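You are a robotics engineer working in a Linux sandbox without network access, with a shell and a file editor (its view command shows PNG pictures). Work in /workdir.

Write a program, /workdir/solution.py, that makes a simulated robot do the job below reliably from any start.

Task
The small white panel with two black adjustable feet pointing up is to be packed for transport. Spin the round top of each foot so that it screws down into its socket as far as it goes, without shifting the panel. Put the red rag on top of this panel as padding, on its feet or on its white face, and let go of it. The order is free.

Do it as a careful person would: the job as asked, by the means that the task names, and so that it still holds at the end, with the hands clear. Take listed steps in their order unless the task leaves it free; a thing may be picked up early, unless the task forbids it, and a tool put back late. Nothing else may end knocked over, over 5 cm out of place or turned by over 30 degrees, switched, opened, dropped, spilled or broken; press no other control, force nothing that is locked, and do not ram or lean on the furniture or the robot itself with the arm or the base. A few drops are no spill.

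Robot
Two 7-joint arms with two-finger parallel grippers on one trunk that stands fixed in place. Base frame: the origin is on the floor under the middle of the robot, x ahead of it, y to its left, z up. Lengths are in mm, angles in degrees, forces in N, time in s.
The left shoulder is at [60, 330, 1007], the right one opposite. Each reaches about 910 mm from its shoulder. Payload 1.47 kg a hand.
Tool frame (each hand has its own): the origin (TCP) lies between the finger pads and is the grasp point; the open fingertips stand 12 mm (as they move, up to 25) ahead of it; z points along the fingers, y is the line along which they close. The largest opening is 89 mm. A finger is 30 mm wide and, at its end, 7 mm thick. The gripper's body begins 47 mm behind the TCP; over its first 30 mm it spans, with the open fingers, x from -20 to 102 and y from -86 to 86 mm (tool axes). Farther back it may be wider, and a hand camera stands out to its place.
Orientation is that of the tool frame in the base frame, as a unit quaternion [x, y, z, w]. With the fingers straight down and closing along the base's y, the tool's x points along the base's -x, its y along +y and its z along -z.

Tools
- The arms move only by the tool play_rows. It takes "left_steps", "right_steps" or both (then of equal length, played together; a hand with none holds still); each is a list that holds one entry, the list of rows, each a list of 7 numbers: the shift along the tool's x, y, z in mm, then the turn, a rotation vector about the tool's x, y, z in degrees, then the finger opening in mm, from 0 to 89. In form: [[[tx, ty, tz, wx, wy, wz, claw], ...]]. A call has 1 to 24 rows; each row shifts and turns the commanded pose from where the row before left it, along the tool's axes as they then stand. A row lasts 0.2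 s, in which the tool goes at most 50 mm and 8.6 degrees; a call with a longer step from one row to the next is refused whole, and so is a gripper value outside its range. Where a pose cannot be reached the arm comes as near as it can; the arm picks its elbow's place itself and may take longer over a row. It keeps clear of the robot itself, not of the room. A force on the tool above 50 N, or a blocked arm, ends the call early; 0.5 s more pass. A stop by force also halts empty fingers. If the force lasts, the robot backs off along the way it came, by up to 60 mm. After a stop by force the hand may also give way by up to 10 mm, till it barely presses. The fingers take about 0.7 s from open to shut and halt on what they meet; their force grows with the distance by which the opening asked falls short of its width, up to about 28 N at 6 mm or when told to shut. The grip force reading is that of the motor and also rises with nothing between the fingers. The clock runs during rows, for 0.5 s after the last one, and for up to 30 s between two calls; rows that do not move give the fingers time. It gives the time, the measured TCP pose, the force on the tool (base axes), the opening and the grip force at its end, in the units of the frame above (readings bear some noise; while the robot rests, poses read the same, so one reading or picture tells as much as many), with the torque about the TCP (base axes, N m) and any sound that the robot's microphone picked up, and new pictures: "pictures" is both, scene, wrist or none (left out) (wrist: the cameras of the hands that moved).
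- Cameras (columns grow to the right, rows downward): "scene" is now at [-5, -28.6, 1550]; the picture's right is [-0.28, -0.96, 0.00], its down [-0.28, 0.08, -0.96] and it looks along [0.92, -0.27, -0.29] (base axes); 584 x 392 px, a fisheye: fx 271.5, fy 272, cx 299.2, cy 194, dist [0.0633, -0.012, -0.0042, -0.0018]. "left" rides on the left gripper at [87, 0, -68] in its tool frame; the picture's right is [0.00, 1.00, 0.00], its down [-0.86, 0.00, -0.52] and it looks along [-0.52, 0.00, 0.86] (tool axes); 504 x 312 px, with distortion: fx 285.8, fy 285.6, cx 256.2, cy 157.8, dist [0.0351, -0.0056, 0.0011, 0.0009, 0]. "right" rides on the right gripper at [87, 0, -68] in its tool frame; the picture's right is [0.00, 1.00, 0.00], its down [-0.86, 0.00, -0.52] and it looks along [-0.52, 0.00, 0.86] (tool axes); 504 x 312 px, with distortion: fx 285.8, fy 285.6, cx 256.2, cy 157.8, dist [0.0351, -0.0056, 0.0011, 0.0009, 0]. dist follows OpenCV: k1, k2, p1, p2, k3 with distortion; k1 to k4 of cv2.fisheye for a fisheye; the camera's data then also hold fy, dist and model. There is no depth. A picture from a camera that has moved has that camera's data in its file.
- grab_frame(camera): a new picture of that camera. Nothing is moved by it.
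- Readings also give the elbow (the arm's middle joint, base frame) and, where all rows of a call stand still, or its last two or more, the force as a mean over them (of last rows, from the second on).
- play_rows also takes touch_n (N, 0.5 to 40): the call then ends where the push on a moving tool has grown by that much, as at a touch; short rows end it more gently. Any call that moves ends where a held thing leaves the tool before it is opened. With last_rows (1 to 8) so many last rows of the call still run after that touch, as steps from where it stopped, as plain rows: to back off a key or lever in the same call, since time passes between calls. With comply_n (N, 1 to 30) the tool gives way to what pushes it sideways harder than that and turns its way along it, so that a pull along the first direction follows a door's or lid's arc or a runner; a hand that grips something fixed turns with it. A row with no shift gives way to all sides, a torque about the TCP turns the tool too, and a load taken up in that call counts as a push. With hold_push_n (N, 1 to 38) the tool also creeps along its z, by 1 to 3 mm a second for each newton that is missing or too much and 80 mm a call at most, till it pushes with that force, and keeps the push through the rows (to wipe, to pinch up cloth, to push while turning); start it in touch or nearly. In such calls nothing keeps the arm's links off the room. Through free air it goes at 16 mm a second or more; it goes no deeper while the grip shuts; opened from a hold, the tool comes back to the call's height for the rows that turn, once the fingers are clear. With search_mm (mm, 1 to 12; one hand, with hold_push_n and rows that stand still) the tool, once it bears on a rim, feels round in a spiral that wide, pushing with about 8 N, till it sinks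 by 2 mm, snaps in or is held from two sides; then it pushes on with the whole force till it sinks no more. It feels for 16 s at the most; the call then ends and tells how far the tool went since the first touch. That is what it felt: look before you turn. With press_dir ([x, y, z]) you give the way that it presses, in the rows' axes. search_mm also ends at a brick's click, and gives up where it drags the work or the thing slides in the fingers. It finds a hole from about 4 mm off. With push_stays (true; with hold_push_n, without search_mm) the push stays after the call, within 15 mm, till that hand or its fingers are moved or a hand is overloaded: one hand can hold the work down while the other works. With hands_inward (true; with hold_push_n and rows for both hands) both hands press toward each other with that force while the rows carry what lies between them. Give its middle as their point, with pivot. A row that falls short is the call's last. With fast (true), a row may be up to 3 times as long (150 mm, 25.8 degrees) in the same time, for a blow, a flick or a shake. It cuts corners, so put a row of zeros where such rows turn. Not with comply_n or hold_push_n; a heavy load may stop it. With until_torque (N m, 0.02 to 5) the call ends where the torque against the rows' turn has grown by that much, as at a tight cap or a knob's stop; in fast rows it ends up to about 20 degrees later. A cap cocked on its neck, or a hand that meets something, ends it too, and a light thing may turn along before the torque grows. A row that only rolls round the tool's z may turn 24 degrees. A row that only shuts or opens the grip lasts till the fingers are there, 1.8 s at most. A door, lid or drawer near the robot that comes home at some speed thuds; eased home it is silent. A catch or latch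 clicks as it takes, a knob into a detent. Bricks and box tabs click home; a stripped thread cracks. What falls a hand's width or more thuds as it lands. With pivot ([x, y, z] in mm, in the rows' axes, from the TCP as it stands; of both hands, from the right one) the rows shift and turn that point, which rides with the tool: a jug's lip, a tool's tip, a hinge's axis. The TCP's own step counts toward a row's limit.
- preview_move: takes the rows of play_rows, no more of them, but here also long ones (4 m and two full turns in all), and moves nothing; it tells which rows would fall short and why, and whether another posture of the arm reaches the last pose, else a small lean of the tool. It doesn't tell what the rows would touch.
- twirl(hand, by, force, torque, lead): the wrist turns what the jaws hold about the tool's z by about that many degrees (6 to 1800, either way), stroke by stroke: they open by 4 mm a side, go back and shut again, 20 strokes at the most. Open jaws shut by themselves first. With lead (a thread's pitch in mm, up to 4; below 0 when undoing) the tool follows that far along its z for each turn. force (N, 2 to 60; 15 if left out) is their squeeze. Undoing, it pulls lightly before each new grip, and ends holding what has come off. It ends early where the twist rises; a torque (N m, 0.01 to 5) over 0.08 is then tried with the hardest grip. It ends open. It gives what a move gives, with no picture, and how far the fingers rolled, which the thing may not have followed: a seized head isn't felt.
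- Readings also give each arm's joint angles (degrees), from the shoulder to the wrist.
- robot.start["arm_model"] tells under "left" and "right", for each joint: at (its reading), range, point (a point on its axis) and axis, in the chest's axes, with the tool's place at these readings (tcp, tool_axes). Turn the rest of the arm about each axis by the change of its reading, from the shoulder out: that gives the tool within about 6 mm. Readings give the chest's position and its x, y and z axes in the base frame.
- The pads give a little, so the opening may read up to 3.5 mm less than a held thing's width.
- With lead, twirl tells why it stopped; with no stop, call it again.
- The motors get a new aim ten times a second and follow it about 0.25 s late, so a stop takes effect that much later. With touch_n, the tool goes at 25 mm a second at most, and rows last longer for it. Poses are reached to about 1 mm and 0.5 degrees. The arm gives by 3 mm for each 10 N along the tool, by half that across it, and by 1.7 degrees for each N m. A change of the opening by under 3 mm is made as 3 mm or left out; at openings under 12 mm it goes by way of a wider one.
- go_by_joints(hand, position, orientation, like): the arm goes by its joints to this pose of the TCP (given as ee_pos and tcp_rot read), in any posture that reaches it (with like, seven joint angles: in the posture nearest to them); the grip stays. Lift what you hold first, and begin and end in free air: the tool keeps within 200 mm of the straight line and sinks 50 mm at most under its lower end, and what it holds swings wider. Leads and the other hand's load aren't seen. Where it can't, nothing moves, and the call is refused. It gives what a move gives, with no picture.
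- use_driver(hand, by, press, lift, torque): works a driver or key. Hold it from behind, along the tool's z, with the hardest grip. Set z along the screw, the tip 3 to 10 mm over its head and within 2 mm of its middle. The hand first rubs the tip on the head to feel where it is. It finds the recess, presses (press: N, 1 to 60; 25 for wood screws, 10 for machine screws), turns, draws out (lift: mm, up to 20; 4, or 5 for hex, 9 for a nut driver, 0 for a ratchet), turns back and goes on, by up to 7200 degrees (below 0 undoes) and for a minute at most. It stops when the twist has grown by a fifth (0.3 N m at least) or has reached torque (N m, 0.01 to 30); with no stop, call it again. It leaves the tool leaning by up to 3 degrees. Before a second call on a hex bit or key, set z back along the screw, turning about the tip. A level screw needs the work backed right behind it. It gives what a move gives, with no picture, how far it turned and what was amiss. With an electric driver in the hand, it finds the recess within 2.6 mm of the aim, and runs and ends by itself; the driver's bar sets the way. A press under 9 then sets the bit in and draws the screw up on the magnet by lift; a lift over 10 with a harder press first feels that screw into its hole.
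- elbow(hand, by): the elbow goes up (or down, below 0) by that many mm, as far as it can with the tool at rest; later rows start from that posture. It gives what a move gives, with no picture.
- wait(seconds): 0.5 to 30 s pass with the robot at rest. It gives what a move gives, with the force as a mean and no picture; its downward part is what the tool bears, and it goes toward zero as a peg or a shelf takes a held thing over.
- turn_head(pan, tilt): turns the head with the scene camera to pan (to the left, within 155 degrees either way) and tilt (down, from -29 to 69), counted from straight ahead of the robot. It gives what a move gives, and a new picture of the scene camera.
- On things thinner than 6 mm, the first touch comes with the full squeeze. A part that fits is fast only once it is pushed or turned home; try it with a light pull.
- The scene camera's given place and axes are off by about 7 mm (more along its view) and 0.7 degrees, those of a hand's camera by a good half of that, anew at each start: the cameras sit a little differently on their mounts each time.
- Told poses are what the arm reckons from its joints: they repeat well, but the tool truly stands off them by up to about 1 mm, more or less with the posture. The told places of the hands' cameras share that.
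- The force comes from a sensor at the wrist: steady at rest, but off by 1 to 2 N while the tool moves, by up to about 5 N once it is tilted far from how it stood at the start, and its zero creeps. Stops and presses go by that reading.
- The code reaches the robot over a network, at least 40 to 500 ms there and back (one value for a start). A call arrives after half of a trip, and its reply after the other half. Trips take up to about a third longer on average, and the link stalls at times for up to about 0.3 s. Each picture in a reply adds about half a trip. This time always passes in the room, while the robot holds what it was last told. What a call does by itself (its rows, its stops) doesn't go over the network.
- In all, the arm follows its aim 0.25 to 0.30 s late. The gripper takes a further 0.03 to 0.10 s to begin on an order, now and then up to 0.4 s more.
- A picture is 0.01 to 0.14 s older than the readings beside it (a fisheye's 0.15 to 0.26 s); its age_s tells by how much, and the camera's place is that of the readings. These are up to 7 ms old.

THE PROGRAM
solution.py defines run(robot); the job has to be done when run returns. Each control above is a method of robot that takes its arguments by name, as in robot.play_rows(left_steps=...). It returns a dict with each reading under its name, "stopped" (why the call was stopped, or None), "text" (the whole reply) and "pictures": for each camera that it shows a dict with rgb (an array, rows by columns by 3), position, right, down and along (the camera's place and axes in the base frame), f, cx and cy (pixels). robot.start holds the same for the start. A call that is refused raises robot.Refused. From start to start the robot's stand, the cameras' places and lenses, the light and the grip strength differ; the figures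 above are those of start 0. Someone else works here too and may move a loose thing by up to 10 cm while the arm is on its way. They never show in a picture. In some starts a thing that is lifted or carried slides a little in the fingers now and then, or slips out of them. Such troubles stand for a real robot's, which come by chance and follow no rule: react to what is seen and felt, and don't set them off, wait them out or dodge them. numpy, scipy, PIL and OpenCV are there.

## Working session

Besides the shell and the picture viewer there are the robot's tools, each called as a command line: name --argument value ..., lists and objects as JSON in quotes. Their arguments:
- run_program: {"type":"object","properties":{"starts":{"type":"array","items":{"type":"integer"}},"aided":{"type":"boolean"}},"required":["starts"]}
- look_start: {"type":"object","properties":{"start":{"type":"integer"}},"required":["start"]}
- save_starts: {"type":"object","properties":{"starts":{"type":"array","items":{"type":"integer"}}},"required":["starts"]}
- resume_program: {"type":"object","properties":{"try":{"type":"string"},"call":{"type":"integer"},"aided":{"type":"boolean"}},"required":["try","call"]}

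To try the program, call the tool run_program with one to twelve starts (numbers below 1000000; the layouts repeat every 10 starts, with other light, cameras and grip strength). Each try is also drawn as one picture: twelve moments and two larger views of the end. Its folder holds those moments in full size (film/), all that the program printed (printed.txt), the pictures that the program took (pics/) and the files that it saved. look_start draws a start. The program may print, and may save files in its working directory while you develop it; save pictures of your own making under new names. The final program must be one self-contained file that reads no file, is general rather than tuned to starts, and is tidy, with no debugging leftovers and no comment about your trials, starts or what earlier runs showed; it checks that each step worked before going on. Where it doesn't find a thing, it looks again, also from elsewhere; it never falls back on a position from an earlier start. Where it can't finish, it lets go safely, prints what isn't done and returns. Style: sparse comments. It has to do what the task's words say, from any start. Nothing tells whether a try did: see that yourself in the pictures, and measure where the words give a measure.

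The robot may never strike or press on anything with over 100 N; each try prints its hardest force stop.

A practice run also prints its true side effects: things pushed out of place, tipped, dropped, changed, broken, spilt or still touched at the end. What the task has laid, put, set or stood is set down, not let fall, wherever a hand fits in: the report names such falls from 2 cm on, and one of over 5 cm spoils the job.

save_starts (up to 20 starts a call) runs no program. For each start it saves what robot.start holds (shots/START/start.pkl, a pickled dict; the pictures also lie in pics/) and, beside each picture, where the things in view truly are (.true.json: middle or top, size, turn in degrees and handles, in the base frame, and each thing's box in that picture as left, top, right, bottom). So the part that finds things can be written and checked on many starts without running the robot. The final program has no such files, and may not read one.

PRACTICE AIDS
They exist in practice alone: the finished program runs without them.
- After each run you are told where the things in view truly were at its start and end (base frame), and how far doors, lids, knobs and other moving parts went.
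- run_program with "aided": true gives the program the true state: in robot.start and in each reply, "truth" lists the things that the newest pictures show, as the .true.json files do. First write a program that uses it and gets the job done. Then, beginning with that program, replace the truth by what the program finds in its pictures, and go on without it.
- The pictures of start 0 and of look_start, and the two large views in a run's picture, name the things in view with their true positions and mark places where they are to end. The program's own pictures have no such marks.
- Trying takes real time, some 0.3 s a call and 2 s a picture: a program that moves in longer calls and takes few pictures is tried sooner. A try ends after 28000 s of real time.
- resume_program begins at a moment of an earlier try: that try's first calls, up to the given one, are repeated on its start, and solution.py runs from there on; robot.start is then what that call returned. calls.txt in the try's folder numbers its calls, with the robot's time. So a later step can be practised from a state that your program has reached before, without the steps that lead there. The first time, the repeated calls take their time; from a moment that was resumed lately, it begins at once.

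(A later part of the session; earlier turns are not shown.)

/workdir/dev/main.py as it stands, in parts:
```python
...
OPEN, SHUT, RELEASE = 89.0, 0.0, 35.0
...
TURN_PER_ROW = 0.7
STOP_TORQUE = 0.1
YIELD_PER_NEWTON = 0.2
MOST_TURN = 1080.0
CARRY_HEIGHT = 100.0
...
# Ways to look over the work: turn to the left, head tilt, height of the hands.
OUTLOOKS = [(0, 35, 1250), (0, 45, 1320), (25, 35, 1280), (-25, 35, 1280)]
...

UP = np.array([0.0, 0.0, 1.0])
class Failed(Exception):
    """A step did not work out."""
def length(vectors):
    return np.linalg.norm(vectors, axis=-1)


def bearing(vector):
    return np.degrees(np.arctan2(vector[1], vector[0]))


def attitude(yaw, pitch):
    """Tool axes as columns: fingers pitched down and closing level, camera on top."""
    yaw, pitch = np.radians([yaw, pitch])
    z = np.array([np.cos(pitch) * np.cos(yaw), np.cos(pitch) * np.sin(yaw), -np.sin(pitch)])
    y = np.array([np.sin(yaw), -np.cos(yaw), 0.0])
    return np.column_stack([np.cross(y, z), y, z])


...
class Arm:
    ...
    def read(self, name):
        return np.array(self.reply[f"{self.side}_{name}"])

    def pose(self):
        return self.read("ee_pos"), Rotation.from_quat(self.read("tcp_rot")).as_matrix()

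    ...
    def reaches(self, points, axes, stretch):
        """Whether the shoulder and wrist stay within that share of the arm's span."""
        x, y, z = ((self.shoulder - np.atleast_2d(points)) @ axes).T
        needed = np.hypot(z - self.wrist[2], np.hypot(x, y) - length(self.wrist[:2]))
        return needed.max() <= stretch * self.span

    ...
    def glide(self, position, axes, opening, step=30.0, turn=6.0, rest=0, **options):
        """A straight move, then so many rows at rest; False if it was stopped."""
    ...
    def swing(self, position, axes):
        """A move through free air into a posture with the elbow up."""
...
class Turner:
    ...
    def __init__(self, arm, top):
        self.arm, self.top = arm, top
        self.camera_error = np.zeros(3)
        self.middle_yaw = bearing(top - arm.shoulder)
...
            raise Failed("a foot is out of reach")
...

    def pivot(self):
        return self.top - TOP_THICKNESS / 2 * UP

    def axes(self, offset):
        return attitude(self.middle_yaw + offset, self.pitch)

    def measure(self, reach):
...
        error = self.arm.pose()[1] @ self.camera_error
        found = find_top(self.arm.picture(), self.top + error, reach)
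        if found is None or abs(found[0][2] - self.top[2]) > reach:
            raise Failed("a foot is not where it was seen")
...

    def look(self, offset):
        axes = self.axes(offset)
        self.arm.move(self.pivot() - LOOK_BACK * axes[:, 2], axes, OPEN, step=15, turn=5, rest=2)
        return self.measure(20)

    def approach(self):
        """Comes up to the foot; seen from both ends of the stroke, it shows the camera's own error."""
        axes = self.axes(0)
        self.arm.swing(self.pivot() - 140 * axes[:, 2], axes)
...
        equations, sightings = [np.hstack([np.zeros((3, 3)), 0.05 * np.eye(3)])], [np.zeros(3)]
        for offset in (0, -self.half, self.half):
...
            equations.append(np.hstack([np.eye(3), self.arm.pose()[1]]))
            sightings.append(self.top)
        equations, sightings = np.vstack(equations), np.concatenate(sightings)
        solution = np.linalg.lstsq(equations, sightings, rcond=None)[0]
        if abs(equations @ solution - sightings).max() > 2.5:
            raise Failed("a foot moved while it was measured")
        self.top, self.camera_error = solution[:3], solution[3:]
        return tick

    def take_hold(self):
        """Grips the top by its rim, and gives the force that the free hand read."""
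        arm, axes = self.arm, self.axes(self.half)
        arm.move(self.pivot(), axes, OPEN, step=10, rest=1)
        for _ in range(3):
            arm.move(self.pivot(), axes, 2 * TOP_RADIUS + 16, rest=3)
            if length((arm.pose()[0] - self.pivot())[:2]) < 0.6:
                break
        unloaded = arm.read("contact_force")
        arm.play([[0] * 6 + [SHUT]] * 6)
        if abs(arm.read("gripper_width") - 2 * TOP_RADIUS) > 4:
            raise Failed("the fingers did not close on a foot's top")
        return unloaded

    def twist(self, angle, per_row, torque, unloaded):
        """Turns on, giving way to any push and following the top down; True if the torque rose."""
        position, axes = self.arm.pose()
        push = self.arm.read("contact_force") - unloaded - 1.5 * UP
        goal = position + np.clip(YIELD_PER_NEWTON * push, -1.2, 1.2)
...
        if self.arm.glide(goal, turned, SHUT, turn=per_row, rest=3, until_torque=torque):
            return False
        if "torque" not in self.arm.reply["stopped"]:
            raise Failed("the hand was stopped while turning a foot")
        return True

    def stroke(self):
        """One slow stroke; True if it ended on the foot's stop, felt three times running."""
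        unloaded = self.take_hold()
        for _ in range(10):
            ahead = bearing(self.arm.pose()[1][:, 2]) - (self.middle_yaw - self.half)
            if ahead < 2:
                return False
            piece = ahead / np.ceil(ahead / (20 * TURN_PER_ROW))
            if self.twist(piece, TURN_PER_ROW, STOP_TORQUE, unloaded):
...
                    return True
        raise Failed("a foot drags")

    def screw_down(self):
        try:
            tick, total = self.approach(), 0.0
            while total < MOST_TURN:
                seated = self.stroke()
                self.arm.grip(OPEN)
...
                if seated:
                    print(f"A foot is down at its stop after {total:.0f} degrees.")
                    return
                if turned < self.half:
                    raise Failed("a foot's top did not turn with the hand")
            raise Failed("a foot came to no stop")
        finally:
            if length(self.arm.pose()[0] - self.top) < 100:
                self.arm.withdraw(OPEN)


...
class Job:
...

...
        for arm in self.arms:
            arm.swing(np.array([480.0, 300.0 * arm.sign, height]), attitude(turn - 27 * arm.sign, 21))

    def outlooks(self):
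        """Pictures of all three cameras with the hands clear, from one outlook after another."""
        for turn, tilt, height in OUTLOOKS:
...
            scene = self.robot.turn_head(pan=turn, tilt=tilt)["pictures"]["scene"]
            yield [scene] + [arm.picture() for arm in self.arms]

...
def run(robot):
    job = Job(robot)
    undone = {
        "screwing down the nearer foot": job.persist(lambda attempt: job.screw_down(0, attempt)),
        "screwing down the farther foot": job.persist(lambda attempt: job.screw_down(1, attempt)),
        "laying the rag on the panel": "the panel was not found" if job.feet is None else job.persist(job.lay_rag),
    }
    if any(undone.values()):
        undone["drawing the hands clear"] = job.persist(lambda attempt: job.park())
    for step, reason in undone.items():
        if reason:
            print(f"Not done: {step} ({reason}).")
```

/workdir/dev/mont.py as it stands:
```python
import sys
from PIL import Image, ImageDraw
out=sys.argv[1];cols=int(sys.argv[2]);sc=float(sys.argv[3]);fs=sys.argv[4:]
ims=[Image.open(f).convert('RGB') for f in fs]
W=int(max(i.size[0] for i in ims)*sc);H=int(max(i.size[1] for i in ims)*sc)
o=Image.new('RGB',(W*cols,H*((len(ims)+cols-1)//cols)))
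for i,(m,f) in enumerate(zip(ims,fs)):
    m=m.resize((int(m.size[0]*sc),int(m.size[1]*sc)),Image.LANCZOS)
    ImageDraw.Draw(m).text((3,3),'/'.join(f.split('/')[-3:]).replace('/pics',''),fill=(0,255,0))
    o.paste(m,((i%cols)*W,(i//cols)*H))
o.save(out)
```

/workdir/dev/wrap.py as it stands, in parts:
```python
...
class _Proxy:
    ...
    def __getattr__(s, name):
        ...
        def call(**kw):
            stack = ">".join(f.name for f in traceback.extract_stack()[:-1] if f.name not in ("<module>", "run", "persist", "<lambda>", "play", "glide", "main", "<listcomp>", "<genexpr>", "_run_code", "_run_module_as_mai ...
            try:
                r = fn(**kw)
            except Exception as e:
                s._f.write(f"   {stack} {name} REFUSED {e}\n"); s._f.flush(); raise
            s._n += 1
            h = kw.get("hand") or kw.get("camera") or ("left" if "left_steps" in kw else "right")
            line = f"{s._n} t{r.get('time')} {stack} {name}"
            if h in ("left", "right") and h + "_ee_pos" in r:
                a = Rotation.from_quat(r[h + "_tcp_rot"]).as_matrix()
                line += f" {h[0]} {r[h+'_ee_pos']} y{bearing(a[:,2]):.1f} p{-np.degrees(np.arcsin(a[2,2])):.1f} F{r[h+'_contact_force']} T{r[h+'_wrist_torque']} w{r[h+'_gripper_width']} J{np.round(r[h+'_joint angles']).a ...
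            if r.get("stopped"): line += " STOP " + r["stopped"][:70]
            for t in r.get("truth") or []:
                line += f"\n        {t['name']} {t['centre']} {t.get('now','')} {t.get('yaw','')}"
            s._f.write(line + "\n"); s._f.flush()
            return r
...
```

```bash
cd /workdir; python3 - <<'EOF'
s = open('dev/main.py').read()
def rep(a, b):
    global s
    assert s.count(a) == 1, (s.count(a), a)
    s = s.replace(a, b)

rep('''OUTLOOKS = [(0, 35, 1250), (0, 45, 1320), (25, 35, 1280), (-25, 35, 1280)]
''', '''OUTLOOKS = [(0, 35, 1250), (0, 45, 1320), (25, 35, 1280), (-25, 35, 1280)]
# Ways to work a foot, best first: pitch of the fingers, half the swing of a stroke.
STROKES = [(50, 30), (46, 30), (42, 30), (42, 25), (38, 25), (38, 20), (34, 20), (30, 20), (30, 12), (25, 8)]
''')
rep('''        for self.pitch, self.half in [(50, 30), (46, 30), (42, 30), (42, 25), (38, 25), (38, 20),
                                      (34, 20), (30, 20), (30, 12), (25, 8)]:
            if arm.reaches(self.pivot(), self.axes(self.half), 0.965):
                return
        raise Failed("a foot is out of reach")
''', '''        strokes = [(pitch, half) for pitch, half in STROKES
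                   if arm.reaches(self.pivot(), attitude(self.middle_yaw + half, pitch), 0.965)]
        if not strokes:
            raise Failed("a foot is out of reach")
        self.pitch, self.half = strokes[0]
''')
rep('''        """Updates the foot's place from the hand's camera, and gives the bearing of its tick."""''',
    '''        """The foot's place and the bearing of its tick, from the hand's camera."""''')
rep('''        self.top = found[0] - error
        return found[1]
''', '''        return found[0] - error, found[1]
''')
rep('''        self.measure(45)
''', '''        self.top, tick = self.measure(45)
''')
rep('''            tick = self.look(offset)
''', '''            self.top, tick = self.look(offset)
''')
rep('''        turned = attitude(bearing(axes[:, 2]) - angle, self.pitch)
''', '''        turned = Rotation.from_rotvec(-np.radians(angle) * UP).as_matrix() @ axes
''')
rep('''felt twice running''', '''felt three times running''')
rep('''                if self.twist(3, TURN_PER_ROW / 3, 1.5 * STOP_TORQUE, unloaded):
                    return True
''', '''                if all(self.twist(3, TURN_PER_ROW / 3, 1.5 * STOP_TORQUE, unloaded) for _ in range(2)):
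                    return True
''')
rep('''                before, tick = tick, self.look(self.half)
                turned = (before - tick + 180) % 360 - 180
                total += turned
''', '''                place, new_tick = self.look(self.half)
                turned = (tick - new_tick + 180) % 360 - 180
                tick, total = new_tick, total + turned
                # Aiming at the same spot each time keeps small shoves from adding up.
                if length((place - self.top)[:2]) < 3:
                    place[:2] = self.top[:2]
                self.top = place
''')
rep('''    def park(self, arm, turn=0, height=OUTLOOKS[0][2]):
        arm.swing(np.array([480.0, 300.0 * arm.sign, height]), attitude(turn - 27 * arm.sign, 21))
''', '''    def park(self, turn=0, height=OUTLOOKS[0][2]):
        for arm in self.arms:
            arm.swing(np.array([480.0, 300.0 * arm.sign, height]), attitude(turn - 27 * arm.sign, 21))
''')
rep('''            for arm in self.arms:
                self.park(arm, turn, height)
''', '''            self.park(turn, height)
''')
rep('''lambda attempt: next(job.outlooks()) and None''', '''lambda attempt: job.park()''')
open('dev/main.py', 'w').write(s)
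w = open('dev/wrap.py').read()
w = w.replace('"main", "<listcomp>"))', '"main", "<listcomp>", "<genexpr>", "_run_code", "_run_module_as_main", "screw_down", "lay_rag"))')
open('dev/wrap.py', 'w').write(w)
EOF
cat dev/main.py dev/wrap.py > solution.py; python3 -c "import solution"
```

```text
(no output)
```

run_program --starts '[20,21,22,23,24,25]'

```text
start 20: the program ran to its end; ended at 481 s after 149 calls; force stops 0; side effects: none; picture: runs/009_start20/film.png
truly, at the start (base frame, mm): left adjustable foot middle [645.0, -140.0, 1040.0], turned to 180.0 degrees (shut 0.0, open 720.0); right adjustable foot middle [815.0, -140.0, 1043.0], turned to 270.0 degrees (shut 0.0, open 720.0); red rag middle [754.0, 101.0, 943.0], its own corners [[759.0, 126.0, 926.0], [791.0, 62.0, 928.0], [832.0, 41.0, 926.0], [661.0, 124.0, 927.0]], 30% lying open; upturned base panel middle [730.0, -140.0, 963.0], turned 0.0 degrees; left leg thread middle [645.0, -140.0, 1003.0], slid to 5.0 (shut 0.0, open 20.0)
truly, at the end (base frame, mm): left adjustable foot middle [645.0, -137.0, 1036.0], turned to -0.0 degrees (shut 0.0, open 720.0); right adjustable foot middle [815.0, -140.0, 1036.0], turned to 0.0 degrees (shut 0.0, open 720.0); red rag middle [740.0, -109.0, 962.0], its own corners [[767.0, -74.0, 946.0], [738.0, -171.0, 957.0], [766.0, -183.0, 947.0], [725.0, -11.0, 927.0]], 24% lying open; upturned base panel middle [730.0, -138.0, 963.0], turned -1.0 degrees; left leg thread middle [645.0, -137.0, 998.0], slid to -0.0 (shut 0.0, open 20.0); black bubble wrap middle [672.0, 206.0, 867.0], its own corners [[375.0, 507.0, 725.0], [450.0, -248.0, 882.0], [1005.0, -180.0, 888.0], [874.0, 513.0, 700.0]], 84% lying open; right leg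 thread middle [815.0, -140.0, 998.0], slid to -0.0 (shut 0.0, open 20.0)
truly, parts that move: left adjustable foot turns from 0 (shut) to 720 (open) degrees: 180 at the start, 0 to 180.1 on the way, -0 at the end; right adjustable foot turns from 0 (shut) to 720 (open) degrees: 270 at the start, 0 to 270 on the way, 0 at the end; left leg thread slides from 0 (shut) to 20 (open) mm: 5 at the start, 0 to 5 on the way, -0 at the end; right leg thread slides from 0 (shut) to 20 (open) mm: 7.5 at the start, 0 to 7.5 on the way, -0 at the end; end sliding window slides from 0 (shut) to 780 (open) mm: 0 at the start, 0 to 0 on the way, 0 at the end
A foot is down at its stop after 180 degrees.
A foot is down at its stop after 272 degrees.
The rag lies on the panel.

start 21: the program ran to its end; ended at 411 s after 154 calls; force stops 0; side effects: none; picture: runs/009_start21/film.png
truly, at the start (base frame, mm): left adjustable foot middle [695.0, -90.0, 1040.0], turned to 180.0 degrees (shut 0.0, open 720.0); right adjustable foot middle [865.0, -90.0, 1043.0], turned to 270.0 degrees (shut 0.0, open 720.0); red rag middle [804.0, 151.0, 943.0], its own corners [[809.0, 176.0, 926.0], [841.0, 112.0, 928.0], [882.0, 91.0, 926.0], [711.0, 174.0, 927.0]], 30% lying open; upturned base panel middle [780.0, -90.0, 963.0], turned 0.0 degrees; left leg thread middle [695.0, -90.0, 1003.0], slid to 5.0 (shut 0.0, open 20.0)
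truly, at the end (base frame, mm): left adjustable foot middle [699.0, -86.0, 1036.0], turned to -0.0 degrees (shut 0.0, open 720.0); right adjustable foot middle [869.0, -91.0, 1036.0], turned to 0.0 degrees (shut 0.0, open 720.0); red rag middle [799.0, -65.0, 963.0], its own corners [[878.0, -17.0, 944.0], [811.0, -131.0, 959.0], [811.0, -148.0, 944.0], [774.0, 32.0, 927.0]], 28% lying open; upturned base panel middle [784.0, -89.0, 963.0], turned -2.0 degrees; left leg thread middle [699.0, -86.0, 998.0], slid to -0.0 (shut 0.0, open 20.0)
truly, parts that move: left adjustable foot turns from 0 (shut) to 720 (open) degrees: 180 at the start, 0 to 180.1 on the way, -0 at the end; right adjustable foot turns from 0 (shut) to 720 (open) degrees: 270 at the start, 0 to 270 on the way, 0 at the end; left leg thread slides from 0 (shut) to 20 (open) mm: 5 at the start, 0 to 5 on the way, -0 at the end; right leg thread slides from 0 (shut) to 20 (open) mm: 7.5 at the start, 0 to 7.5 on the way, 0 at the end; end sliding window slides from 0 (shut) to 780 (open) mm: 0 at the start, 0 to 0 on the way, 0 at the end
A foot is down at its stop after 182 degrees.
A foot is down at its stop after 270 degrees.
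The rag lies on the panel.

start 22: the program ran to its end; ended at 467 s after 154 calls; force stops 0; side effects: none; picture: runs/009_start22/film.png
truly, at the start (base frame, mm): left adjustable foot middle [645.0, -90.0, 1040.0], turned to 180.0 degrees (shut 0.0, open 720.0); right adjustable foot middle [815.0, -90.0, 1043.0], turned to 270.0 degrees (shut 0.0, open 720.0); red rag middle [754.0, 151.0, 943.0], its own corners [[759.0, 176.0, 926.0], [791.0, 113.0, 928.0], [832.0, 92.0, 926.0], [661.0, 174.0, 927.0]], 30% lying open; upturned base panel middle [730.0, -90.0, 963.0], turned 0.0 degrees; left leg thread middle [645.0, -90.0, 1003.0], slid to 5.0 (shut 0.0, open 20.0)
truly, at the end (base frame, mm): left adjustable foot middle [649.0, -88.0, 1036.0], turned to -0.0 degrees (shut 0.0, open 720.0); right adjustable foot middle [819.0, -93.0, 1036.0], turned to -0.0 degrees (shut 0.0, open 720.0); red rag middle [743.0, -67.0, 962.0], its own corners [[803.0, -36.0, 944.0], [742.0, -128.0, 958.0], [761.0, -140.0, 944.0], [721.0, 36.0, 926.0]], 26% lying open; upturned base panel middle [734.0, -91.0, 963.0], turned -2.0 degrees; left leg thread middle [649.0, -88.0, 998.0], slid to -0.0 (shut 0.0, open 20.0); black bubble wrap middle [672.0, 256.0, 867.0], its own corners [[375.0, 557.0, 725.0], [450.0, -198.0, 882.0], [1005.0, -130.0, 888.0], [874.0, 563.0, 700.0]], 84% lying open
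truly, parts that move: left adjustable foot turns from 0 (shut) to 720 (open) degrees: 180 at the start, 0 to 180 on the way, -0 at the end; right adjustable foot turns from 0 (shut) to 720 (open) degrees: 270 at the start, 0 to 270 on the way, -0 at the end; left leg thread slides from 0 (shut) to 20 (open) mm: 5 at the start, 0 to 5 on the way, -0 at the end; right leg thread slides from 0 (shut) to 20 (open) mm: 7.5 at the start, 0 to 7.5 on the way, -0 at the end; end sliding window slides from 0 (shut) to 780 (open) mm: 0 at the start, 0 to 0 on the way, 0 at the end
A foot is down at its stop after 186 degrees.
A foot is down at its stop after 272 degrees.
The rag lies on the panel.

start 23: the program ran to its end; ended at 461 s after 150 calls; force stops 0; side effects: none; picture: runs/009_start23/film.png
truly, at the start (base frame, mm): left adjustable foot middle [645.0, -140.0, 1040.0], turned to 180.0 degrees (shut 0.0, open 720.0); right adjustable foot middle [815.0, -140.0, 1043.0], turned to 270.0 degrees (shut 0.0, open 720.0); red rag middle [754.0, 101.0, 943.0], its own corners [[759.0, 126.0, 926.0], [791.0, 62.0, 928.0], [832.0, 41.0, 926.0], [661.0, 124.0, 927.0]], 30% lying open; upturned base panel middle [730.0, -140.0, 963.0], turned 0.0 degrees; left leg thread middle [645.0, -140.0, 1003.0], slid to 5.0 (shut 0.0, open 20.0)
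truly, at the end (base frame, mm): left adjustable foot middle [652.0, -134.0, 1036.0], turned to -0.0 degrees (shut 0.0, open 720.0); right adjustable foot middle [822.0, -143.0, 1036.0], turned to -0.0 degrees (shut 0.0, open 720.0); red rag middle [751.0, -125.0, 963.0], its own corners [[822.0, -72.0, 944.0], [772.0, -181.0, 960.0], [789.0, -191.0, 944.0], [704.0, -27.0, 943.0]], 27% lying open; upturned base panel middle [737.0, -138.0, 963.0], turned -3.0 degrees; left leg thread middle [652.0, -134.0, 998.0], slid to -0.0 (shut 0.0, open 20.0); black bubble wrap middle [672.0, 206.0, 867.0], its own corners [[375.0, 507.0, 725.0], [450.0, -248.0, 882.0], [1005.0, -180.0, 888.0], [874.0, 513.0, 700.0]], 84% lying open
truly, parts that move: left adjustable foot turns from 0 (shut) to 720 (open) degrees: 180 at the start, 0 to 180.1 on the way, -0 at the end; right adjustable foot turns from 0 (shut) to 720 (open) degrees: 270 at the start, 0 to 270 on the way, -0 at the end; left leg thread slides from 0 (shut) to 20 (open) mm: 5 at the start, 0 to 5 on the way, -0 at the end; right leg thread slides from 0 (shut) to 20 (open) mm: 7.5 at the start, 0 to 7.5 on the way, -0 at the end; end sliding window slides from 0 (shut) to 780 (open) mm: 0 at the start, 0 to 0 on the way, 0 at the end
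A foot is down at its stop after 182 degrees.
A foot is down at its stop after 268 degrees.
The rag lies on the panel.

start 24: the program ran to its end; ended at 422 s after 148 calls; force stops 0; side effects: none; picture: runs/009_start24/film.png
truly, at the start (base frame, mm): left adjustable foot middle [695.0, -90.0, 1040.0], turned to 180.0 degrees (shut 0.0, open 720.0); right adjustable foot middle [865.0, -90.0, 1043.0], turned to 270.0 degrees (shut 0.0, open 720.0); red rag middle [804.0, 151.0, 943.0], its own corners [[809.0, 176.0, 926.0], [841.0, 112.0, 928.0], [882.0, 91.0, 926.0], [711.0, 174.0, 927.0]], 30% lying open; upturned base panel middle [780.0, -90.0, 963.0], turned 0.0 degrees; left leg thread middle [695.0, -90.0, 1003.0], slid to 5.0 (shut 0.0, open 20.0)
truly, at the end (base frame, mm): left adjustable foot middle [700.0, -87.0, 1036.0], turned to -0.0 degrees (shut 0.0, open 720.0); right adjustable foot middle [870.0, -92.0, 1036.0], turned to 0.0 degrees (shut 0.0, open 720.0); red rag middle [808.0, -64.0, 963.0], its own corners [[868.0, 12.0, 944.0], [828.0, -129.0, 958.0], [840.0, -137.0, 944.0], [763.0, 32.0, 939.0]], 31% lying open; upturned base panel middle [785.0, -90.0, 963.0], turned -2.0 degrees; left leg thread middle [700.0, -87.0, 998.0], slid to -0.0 (shut 0.0, open 20.0)
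truly, parts that move: left adjustable foot turns from 0 (shut) to 720 (open) degrees: 180 at the start, -0 to 180.1 on the way, -0 at the end; right adjustable foot turns from 0 (shut) to 720 (open) degrees: 270 at the start, 0 to 270 on the way, 0 at the end; left leg thread slides from 0 (shut) to 20 (open) mm: 5 at the start, 0 to 5 on the way, -0 at the end; right leg thread slides from 0 (shut) to 20 (open) mm: 7.5 at the start, 0 to 7.5 on the way, -0 at the end; end sliding window slides from 0 (shut) to 780 (open) mm: 0 at the start, 0 to 0 on the way, 0 at the end
A foot is down at its stop after 180 degrees.
A foot is down at its stop after 268 degrees.
The rag lies on the panel.

start 25: the program ran to its end; ended at 426 s after 156 calls; force stops 0; side effects: none; picture: runs/009_start25/film.png
truly, at the start (base frame, mm): left adjustable foot middle [645.0, -90.0, 1040.0], turned to 180.0 degrees (shut 0.0, open 720.0); right adjustable foot middle [815.0, -90.0, 1043.0], turned to 270.0 degrees (shut 0.0, open 720.0); red rag middle [754.0, 151.0, 943.0], its own corners [[759.0, 176.0, 926.0], [791.0, 112.0, 928.0], [832.0, 91.0, 926.0], [661.0, 174.0, 927.0]], 30% lying open; upturned base panel middle [730.0, -90.0, 963.0], turned 0.0 degrees; left leg thread middle [645.0, -90.0, 1003.0], slid to 5.0 (shut 0.0, open 20.0)
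truly, at the end (base frame, mm): left adjustable foot middle [647.0, -88.0, 1036.0], turned to -0.0 degrees (shut 0.0, open 720.0); right adjustable foot middle [817.0, -91.0, 1036.0], turned to 0.0 degrees (shut 0.0, open 720.0); red rag middle [740.0, -67.0, 963.0], its own corners [[777.0, -38.0, 944.0], [751.0, -128.0, 961.0], [764.0, -142.0, 947.0], [714.0, 33.0, 927.0]], 26% lying open; upturned base panel middle [732.0, -89.0, 963.0], turned -1.0 degrees; left leg thread middle [647.0, -88.0, 998.0], slid to -0.0 (shut 0.0, open 20.0); black bubble wrap middle [672.0, 256.0, 867.0], its own corners [[375.0, 557.0, 725.0], [450.0, -198.0, 882.0], [1005.0, -130.0, 888.0], [874.0, 563.0, 700.0]], 84% lying open
truly, parts that move: left adjustable foot turns from 0 (shut) to 720 (open) degrees: 180 at the start, 0 to 180 on the way, -0 at the end; right adjustable foot turns from 0 (shut) to 720 (open) degrees: 270 at the start, 0 to 270 on the way, 0 at the end; left leg thread slides from 0 (shut) to 20 (open) mm: 5 at the start, 0 to 5 on the way, -0 at the end; right leg thread slides from 0 (shut) to 20 (open) mm: 7.5 at the start, 0 to 7.5 on the way, -0 at the end; end sliding window slides from 0 (shut) to 780 (open) mm: 0 at the start, 0 to 0 on the way, 0 at the end
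A foot is down at its stop after 184 degrees.
A foot is down at its stop after 270 degrees.
The rag lies on the panel.
```

```bash
cd /workdir; grep -v tNone runs/009_start23/log.txt | grep -E 'twist|take_hold play|look>move' | sed -E 's/ play_rows r//; s/stroke>//; s/ J\[.*\]//; s/stopped in //; s/\(right.*//' | cut -c1-150
```

```text
8 t15.2 approach>look>move [619.9, -151.3, 1074.4] y17.9 p49.8 F[-0.3, -0.2, -0.3] T[0.02, -0.11, -0.04] w88.7
10 t18.5 approach>look>move [617.2, -136.9, 1076.4] y-12.8 p50.1 F[0.0, 0.1, -0.1] T[0.0, -0.07, -0.07] w88.7
12 t23.0 approach>look>move [624.1, -160.4, 1075.9] y47.8 p49.7 F[-0.1, -0.2, -0.5] T[0.05, -0.1, -0.02] w88.7
18 t32.9 take_hold [645.2, -139.5, 1045.5] y47.7 p49.9 F[0.6, 0.2, 0.4] T[0.02, -0.05, 0.0] w53.2
19 t38.4 twist [645.3, -139.6, 1045.2] y35.7 p49.9 F[0.7, -0.1, 0.2] T[0.0, -0.1, -0.04] w53.2
20 t44.7 twist [645.3, -139.6, 1044.9] y23.9 p49.9 F[0.1, -0.6, -0.1] T[-0.01, -0.08, -0.03] w53.2
21 t52.1 twist [645.3, -139.7, 1044.5] y12.3 p49.9 F[0.3, -0.1, -0.1] T[-0.01, -0.04, -0.04] w53.2
22 t58.0 twist [645.5, -139.7, 1044.3] y-0.6 p49.9 F[-0.4, -0.2, 0.0] T[-0.01, -0.06, -0.06] w53.2
23 t65.2 twist [645.5, -139.8, 1044.1] y-12.3 p50.0 F[-0.8, 0.6, -1.6] T[-0.01, -0.07, -0.08] w53.2
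25 t71.3 look>move [628.1, -158.9, 1075.9] y48.1 p49.8 F[0.0, -0.3, -0.3] T[0.04, -0.07, -0.01] w88.7
29 t78.0 take_hold [645.1, -139.8, 1043.4] y47.3 p50.5 F[-1.3, -0.1, -0.5] T[-0.15, -0.16, 0.0] w53.6
30 t85.4 twist [645.1, -139.8, 1043.1] y35.6 p50.4 F[0.1, -0.5, -0.5] T[0.05, -0.1, 0.02] w53.6
31 t91.3 twist [645.1, -139.8, 1042.8] y24.0 p50.4 F[-0.3, -1.3, -0.7] T[0.09, -0.13, 0.03] w53.6
32 t97.1 twist [645.8, -140.1, 1042.9] y11.7 p50.4 F[-0.7, -0.3, -0.1] T[0.05, -0.12, -0.01] w53.6
33 t103.0 twist [645.5, -140.1, 1042.7] y-0.2 p50.3 F[-0.8, -0.2, -0.3] T[0.02, -0.15, -0.06] w53.6
34 t110.5 twist [645.8, -140.1, 1042.9] y-12.3 p50.4 F[-0.5, 0.5, -0.1] T[-0.26, 0.02, -0.07] w53.6
36 t116.4 look>move [628.0, -158.8, 1073.9] y47.1 p50.0 F[0.1, -0.1, -0.5] T[0.04, -0.07, -0.01] w88.7
40 t123.2 take_hold [645.6, -140.1, 1042.3] y47.3 p50.1 F[0.4, -0.3, 0.2] T[0.05, -0.07, 0.03] w53.2
41 t128.7 twist [645.6, -140.1, 1042.0] y35.7 p50.1 F[0.7, -0.6, -0.4] T[0.01, -0.07, 0.01] w53.2
42 t135.3 twist [645.6, -140.1, 1041.7] y23.6 p50.1 F[0.4, -0.7, -0.5] T[0.02, -0.07, -0.01] w53.2
43 t141.2 twist [645.3, -140.1, 1041.3] y11.7 p50.1 F[0.9, -0.7, -0.1] T[0.02, 0.01, -0.04] w53.2
44 t146.7 twist [645.4, -140.1, 1040.9] y-0.5 p50.1 F[-0.9, -0.2, -0.1] T[0.0, -0.03, -0.02] w53.2
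45 t153.7 twist [645.7, -139.9, 1040.7] y-12.6 p50.2 F[-0.7, 0.1, 0.0] T[-0.03, 0.03, -0.06] w53.2
47 t159.0 look>move [627.9, -159.2, 1073.6] y48.0 p49.9 F[0.6, -0.1, -0.4] T[0.02, -0.01, 0.04] w88.7
51 t165.8 take_hold [645.6, -140.0, 1040.5] y47.7 p50.3 F[1.0, 0.3, 0.3] T[-0.01, 0.02, -0.01] w53.2
52 t167.1 twist [645.6, -140.0, 1040.6] y47.6 p50.3 F[0.7, -0.1, 0.0] T[0.02, -0.02, 0.03] w53.2 STOP row 2 
53 t168.5 twist [645.6, -140.0, 1040.5] y47.4 p50.3 F[0.5, -0.3, -0.3] T[0.04, -0.03, 0.01] w53.2 STOP row 3 
54 t170.0 twist [645.6, -140.0, 1040.5] y47.4 p50.3 F[0.9, -0.1, -0.2] T[0.02, 0.0, 0.05] w53.2 STOP row 4 
56 t173.3 look>move [627.8, -159.5, 1071.0] y47.4 p50.3 F[0.5, -0.1, -0.1] T[0.0, 0.0, 0.02] w88.7
61 t181.9 approach>look>move [789.2, -150.4, 1077.5] y13.8 p50.0 F[0.4, 0.2, -0.3] T[-0.02, -0.02, -0.04] w88.7
63 t185.2 approach>look>move [788.2, -135.5, 1079.1] y-16.2 p49.9 F[0.1, 0.2, 0.2] T[0.0, -0.02, -0.06] w88.7
65 t189.4 approach>look>move [793.2, -160.1, 1078.7] y44.2 p49.9 F[0.4, -0.2, -0.3] T[0.03, -0.04, 0.01] w88.7
71 t199.4 take_hold [815.3, -141.2, 1048.0] y44.6 p50.2 F[0.1, 0.3, -0.2] T[-0.04, -0.05, -0.03] w53.2
72 t206.5 twist [815.2, -141.1, 1047.6] y32.3 p50.3 F[0.6, -0.4, -0.3] T[0.02, -0.04, 0.01] w53.2
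73 t211.5 twist [815.2, -141.0, 1047.4] y20.4 p50.2 F[0.4, -0.5, 0.1] T[-0.01, 0.03, -0.03] w53.2
74 t217.8 twist [815.5, -141.1, 1047.0] y8.0 p50.1 F[-1.0, -0.1, -1.4] T[-0.02, -0.06, -0.05] w53.2
75 t225.6 twist [816.5, -140.5, 1047.0] y-3.9 p50.3 F[-0.4, 0.2, -2.9] T[0.26, -0.2, -0.03] w53.2
76 t231.5 twist [816.0, -141.2, 1047.6] y-15.9 p50.4 F[0.8, -0.2, -1.8] T[0.3, -0.05, -0.05] w53.2
78 t237.6 look>move [797.2, -159.0, 1078.8] y43.9 p49.7 F[0.2, 0.2, -0.4] T[0.01, -0.06, -0.02] w88.7
82 t244.4 take_hold [816.1, -141.0, 1046.9] y43.8 p49.9 F[0.4, -0.3, -0.4] T[0.04, -0.04, 0.02] w53.6
83 t250.3 twist [815.9, -140.8, 1046.5] y31.8 p49.8 F[0.7, -0.4, -0.2] T[0.03, -0.02, 0.01] w53.6
84 t255.8 twist [815.8, -140.8, 1046.2] y19.8 p49.9 F[0.5, -0.9, -0.3] T[0.05, -0.05, -0.01] w53.6
85 t264.0 twist [815.8, -140.6, 1045.9] y7.8 p49.9 F[-0.9, -0.1, -1.4] T[0.01, -0.08, -0.03] w53.6
86 t271.5 twist [816.6, -140.9, 1045.9] y-4.3 p50.1 F[-0.3, 0.2, -2.1] T[0.0, -0.04, -0.05] w53.6
87 t276.8 twist [816.1, -140.7, 1046.5] y-16.0 p50.0 F[1.2, 0.6, -2.2] T[0.04, -0.12, -0.07] w53.6
89 t282.7 look>move [796.8, -159.1, 1076.1] y43.8 p50.0 F[0.3, -0.1, -0.1] T[0.01, -0.03, 0.0] w88.7
93 t289.3 take_hold [815.5, -141.9, 1044.5] y43.9 p49.9 F[3.0, -1.2, 0.1] T[-0.21, -0.08, -0.04] w53.6
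94 t296.3 twist [815.0, -141.3, 1044.3] y32.0 p50.0 F[0.2, -0.5, 0.1] T[-0.01, -0.01, 0.0] w53.6
95 t301.4 twist [815.0, -140.8, 1044.0] y20.0 p50.0 F[0.2, 0.0, -0.1] T[0.0, -0.04, 0.0] w53.6
96 t308.1 twist [815.2, -140.8, 1043.7] y7.9 p50.2 F[-1.6, 0.0, -1.2] T[0.0, -0.11, -0.05] w53.6
97 t313.1 twist [815.6, -140.7, 1044.0] y-4.1 p50.1 F[0.6, -0.4, -1.9] T[0.02, -0.15, -0.06] w53.6
98 t321.4 twist [815.5, -141.3, 1044.4] y-15.8 p50.1 F[0.9, 0.2, -1.8] T[-0.01, -0.12, -0.07] w53.6
100 t327.3 look>move [797.5, -158.1, 1075.1] y43.5 p50.2 F[0.2, 0.0, -0.3] T[0.02, -0.05, -0.01] w88.7
104 t333.9 take_hold [819.8, -142.0, 1043.1] y44.0 p49.9 F[-0.1, 0.2, 0.0] T[-0.03, -0.04, -0.02] w53.2
105 t341.8 twist [819.8, -141.9, 1042.7] y32.0 p50.0 F[-0.2, 0.3, 0.0] T[-0.04, -0.08, -0.04] w53.2
106 t348.8 twist [819.8, -141.9, 1042.4] y19.7 p50.0 F[-1.0, -0.1, -1.1] T[-0.03, -0.08, -0.06] w53.2
107 t355.9 twist [820.4, -141.5, 1042.7] y7.8 p49.9 F[0.0, 0.7, -1.6] T[-0.03, -0.01, -0.05] w53.2
108 t363.8 twist [820.1, -142.4, 1042.7] y-3.7 p50.0 F[0.7, 0.2, -2.3] T[-0.02, -0.19, -0.07] w53.2
109 t371.6 twist [820.5, -142.1, 1042.9] y-16.3 p49.8 F[0.3, 0.5, -1.9] T[0.28, -0.01, -0.11] w53.2
111 t377.5 look>move [801.1, -160.1, 1074.2] y43.9 p50.1 F[0.0, 0.1, -0.5] T[0.01, -0.09, -0.03] w88.7
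115 t384.4 take_hold [820.0, -142.5, 1040.6] y43.7 p49.7 F[-0.1, -2.3, -0.2] T[0.0, -0.07, -0.01] w53.6
116 t389.8 twist [819.8, -142.3, 1040.2] y31.7 p49.7 F[0.1, 0.3, -0.3] T[-0.03, -0.07, -0.02] w53.6
117 t398.4 twist [819.7, -142.2, 1039.7] y19.8 p49.8 F[-0.9, -0.2, -1.6] T[-0.01, -0.13, -0.04] w53.6
118 t403.5 twist [820.6, -142.6, 1039.7] y12.0 p49.9 F[-0.3, 0.1, 0.1] T[-0.06, 0.03, -0.07] w53.6 STOP row 13 
119 t405.1 twist [820.6, -142.6, 1039.7] y12.0 p49.9 F[-0.6, 0.1, -0.1] T[-0.03, -0.05, -0.03] w53.6 STOP row 4 
120 t406.5 twist [820.6, -142.6, 1039.8] y12.0 p49.9 F[0.0, 0.3, -0.3] T[-0.05, -0.06, -0.06] w53.6 STOP row 3 
122 t411.4 look>move [801.4, -160.0, 1071.8] y43.8 p50.0 F[-0.1, 0.1, -0.2] T[-0.01, -0.09, -0.04] w88.7
```

View /workdir/runs/009_start23/film.png

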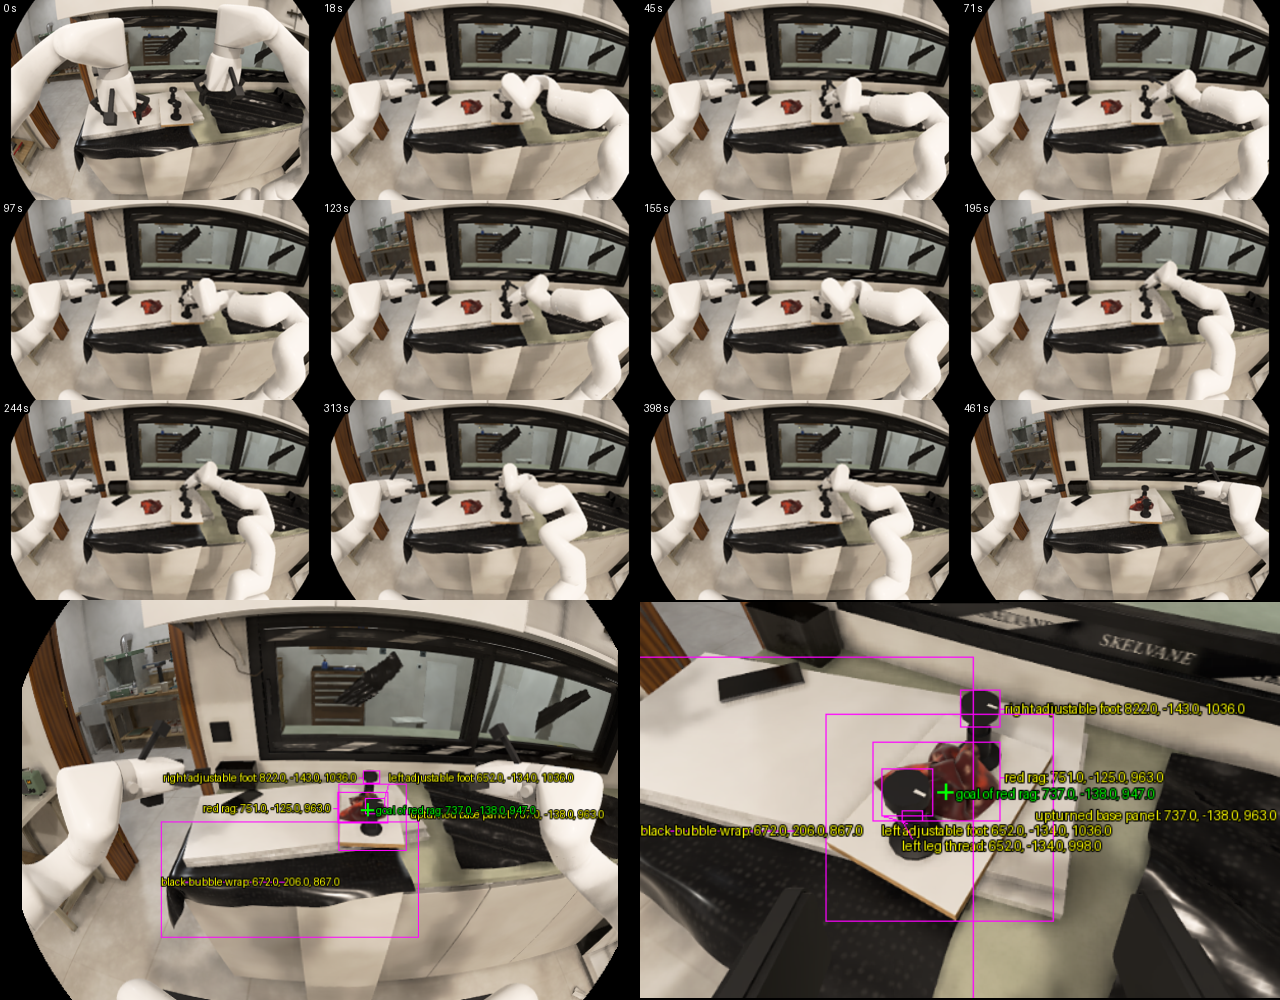

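```bash
cd /workdir; python3 - <<'EOF'
import json,glob
seen=set()
for f in sorted(glob.glob('shots/1/pics/*.true.json')+glob.glob('shots/4/pics/*.true.json')+glob.glob('shots/7/pics/*.true.json')):
    for t in json.load(open(f))['things']:
        k=(t['name'],tuple(t['centre']))
        if k not in seen and ('door' in t['name'] or 'panel' in t['name']):
            seen.add(k); print(t)
EOF
grep -m3 -h 'door' runs/007_start1/log.txt; ls runs/009_start23/film | head -20; ls runs/009_start23/pics/*.png | sed 's/.*\///' | tr '\n' ' '
```

```text
{'name': 'upturned base panel', 'centre': [780.0, -90.0, 963.0], 'size': [300.0, 200.0, 75.0], 'yaw': 0.0, 'tilt': 0, 'foot_top_z': [925.0, 1000.0], 'box': [125, 228, 211, 317]}
        white door leaf [802.0, 133.0, 899.0]  -79.0
        white door leaf [815.0, 143.0, 917.0]  -78.0
        white door leaf [802.0, 133.0, 899.0]  -79.0
00_0s.png
01_18s.png
02_45s.png
03_71s.png
04_97s.png
05_123s.png
06_155s.png
07_195s.png
08_244s.png
09_313s.png
10_398s.png
11_461s.png
000_left.png 000_right.png 000_scene.png 004_scene.png 005_right.png 006_left.png 008_right.png 011_right.png 014_right.png 016_right.png 037_right.png 055_right.png 070_right.png 081_right.png 084_right.png 086_right.png 089_right.png 091_right.png 108_right.png 122_right.png 135_right.png 149_right.png 161_right.png 165_scene.png 166_right.png 167_left.png 169_left.png 171_left.png 173_left.png 177_right.png 187_scene.png 188_right.png 189_left.png 
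```

```bash
cd /workdir; python3 dev/mont.py /tmp/m.png 2 1.4 runs/009_start23/pics/005_right.png runs/009_start23/pics/006_left.png runs/009_start23/pics/008_right.png runs/009_start23/pics/081_right.png
```

```text
(no output)
```

View /tmp/m.png

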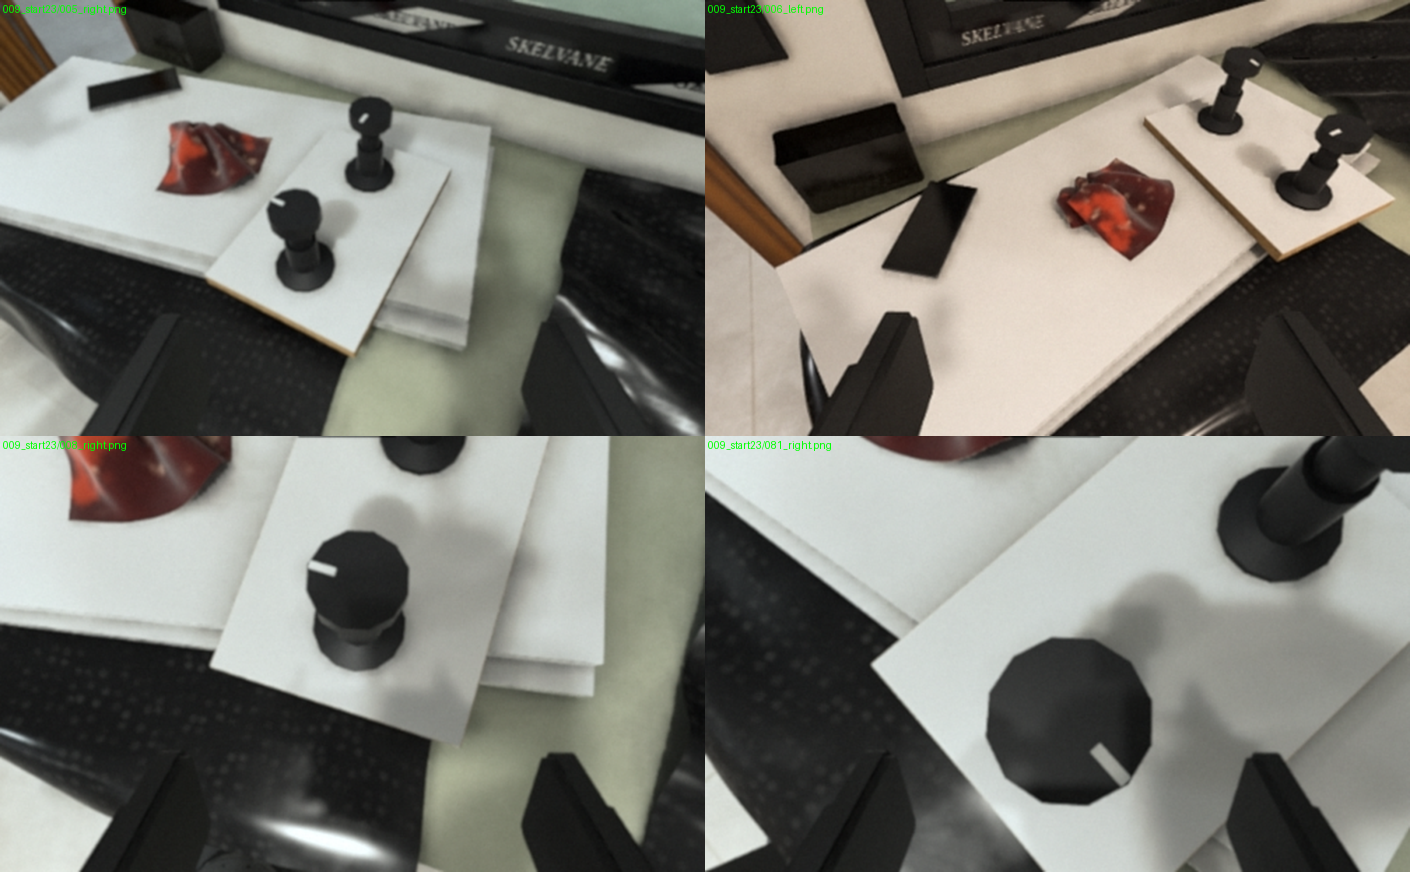

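```bash
cd /workdir; python3 - <<'EOF'
s = open('dev/main.py').read()
def rep(a, b):
    global s
    assert s.count(a) == 1, (s.count(a), a)
    s = s.replace(a, b)
rep('''YIELD_PER_NEWTON = 0.2
''', '''HOLD_DOWN = 10.0
YIELD_PER_NEWTON = 0.2
''')
rep('''            raise Failed("the fingers did not close on a foot's top")
        return unloaded
''', '''            raise Failed("the fingers did not close on a foot's top")
        for _ in range(2):
            arm.glide(self.eased(unloaded), arm.pose()[1], SHUT, rest=3)
        return unloaded

    def eased(self, unloaded):
        """Where the hand bears straight down on the foot, which holds the panel in place."""
        push = self.arm.read("contact_force") - unloaded - HOLD_DOWN * UP
        return self.arm.pose()[0] + np.clip(YIELD_PER_NEWTON * push, -1.5, 1.5)
''')
rep('''        """Turns on, giving way to any push and following the top down; True if the torque rose."""
        position, axes = self.arm.pose()
        push = self.arm.read("contact_force") - unloaded - 1.5 * UP
        goal = position + np.clip(YIELD_PER_NEWTON * push, -1.2, 1.2)
        turned = Rotation.from_rotvec(-np.radians(angle) * UP).as_matrix() @ axes
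        if self.arm.glide(goal, turned, SHUT, turn=per_row, rest=3, until_torque=torque):
''', '''        """Turns on, following the top down; True if the torque rose."""
        turned = Rotation.from_rotvec(-np.radians(angle) * UP).as_matrix() @ self.arm.pose()[1]
        if self.arm.glide(self.eased(unloaded), turned, SHUT, turn=per_row, rest=3, until_torque=torque):
''')
open('dev/main.py', 'w').write(s)
EOF
cat dev/main.py dev/wrap.py > solution.py; python3 -c "import solution"
cat > dev/show.py <<'EOF'
import sys,re
L=open(sys.argv[1]+'/log.txt').read().split('\n')
pat=re.compile(sys.argv[2] if len(sys.argv)>2 else 'twist|take_hold play')
out=[]
for l in L:
    if l.startswith('        '):
        if out and out[-1][0]:
            if 'panel' in l: out[-1][1]+=' P'+l.split('panel')[1].replace('.0','').replace(' ','',3)
            if 'adjustable' in l: out[-1][1]+=' f'+l.split(']')[1].strip()
    elif l:
        ok=bool(pat.search(l)) and 'tNone' not in l
        l=re.sub(r' play_rows [rl]| J\[.*?\]|stroke>|stopped in |\((right|left).*| t\d+\.\d','',l).replace(', ',',')
        out.append([ok,l])
print('\n'.join(l for ok,l in out if ok))
EOF
```

```text
(no output)
```

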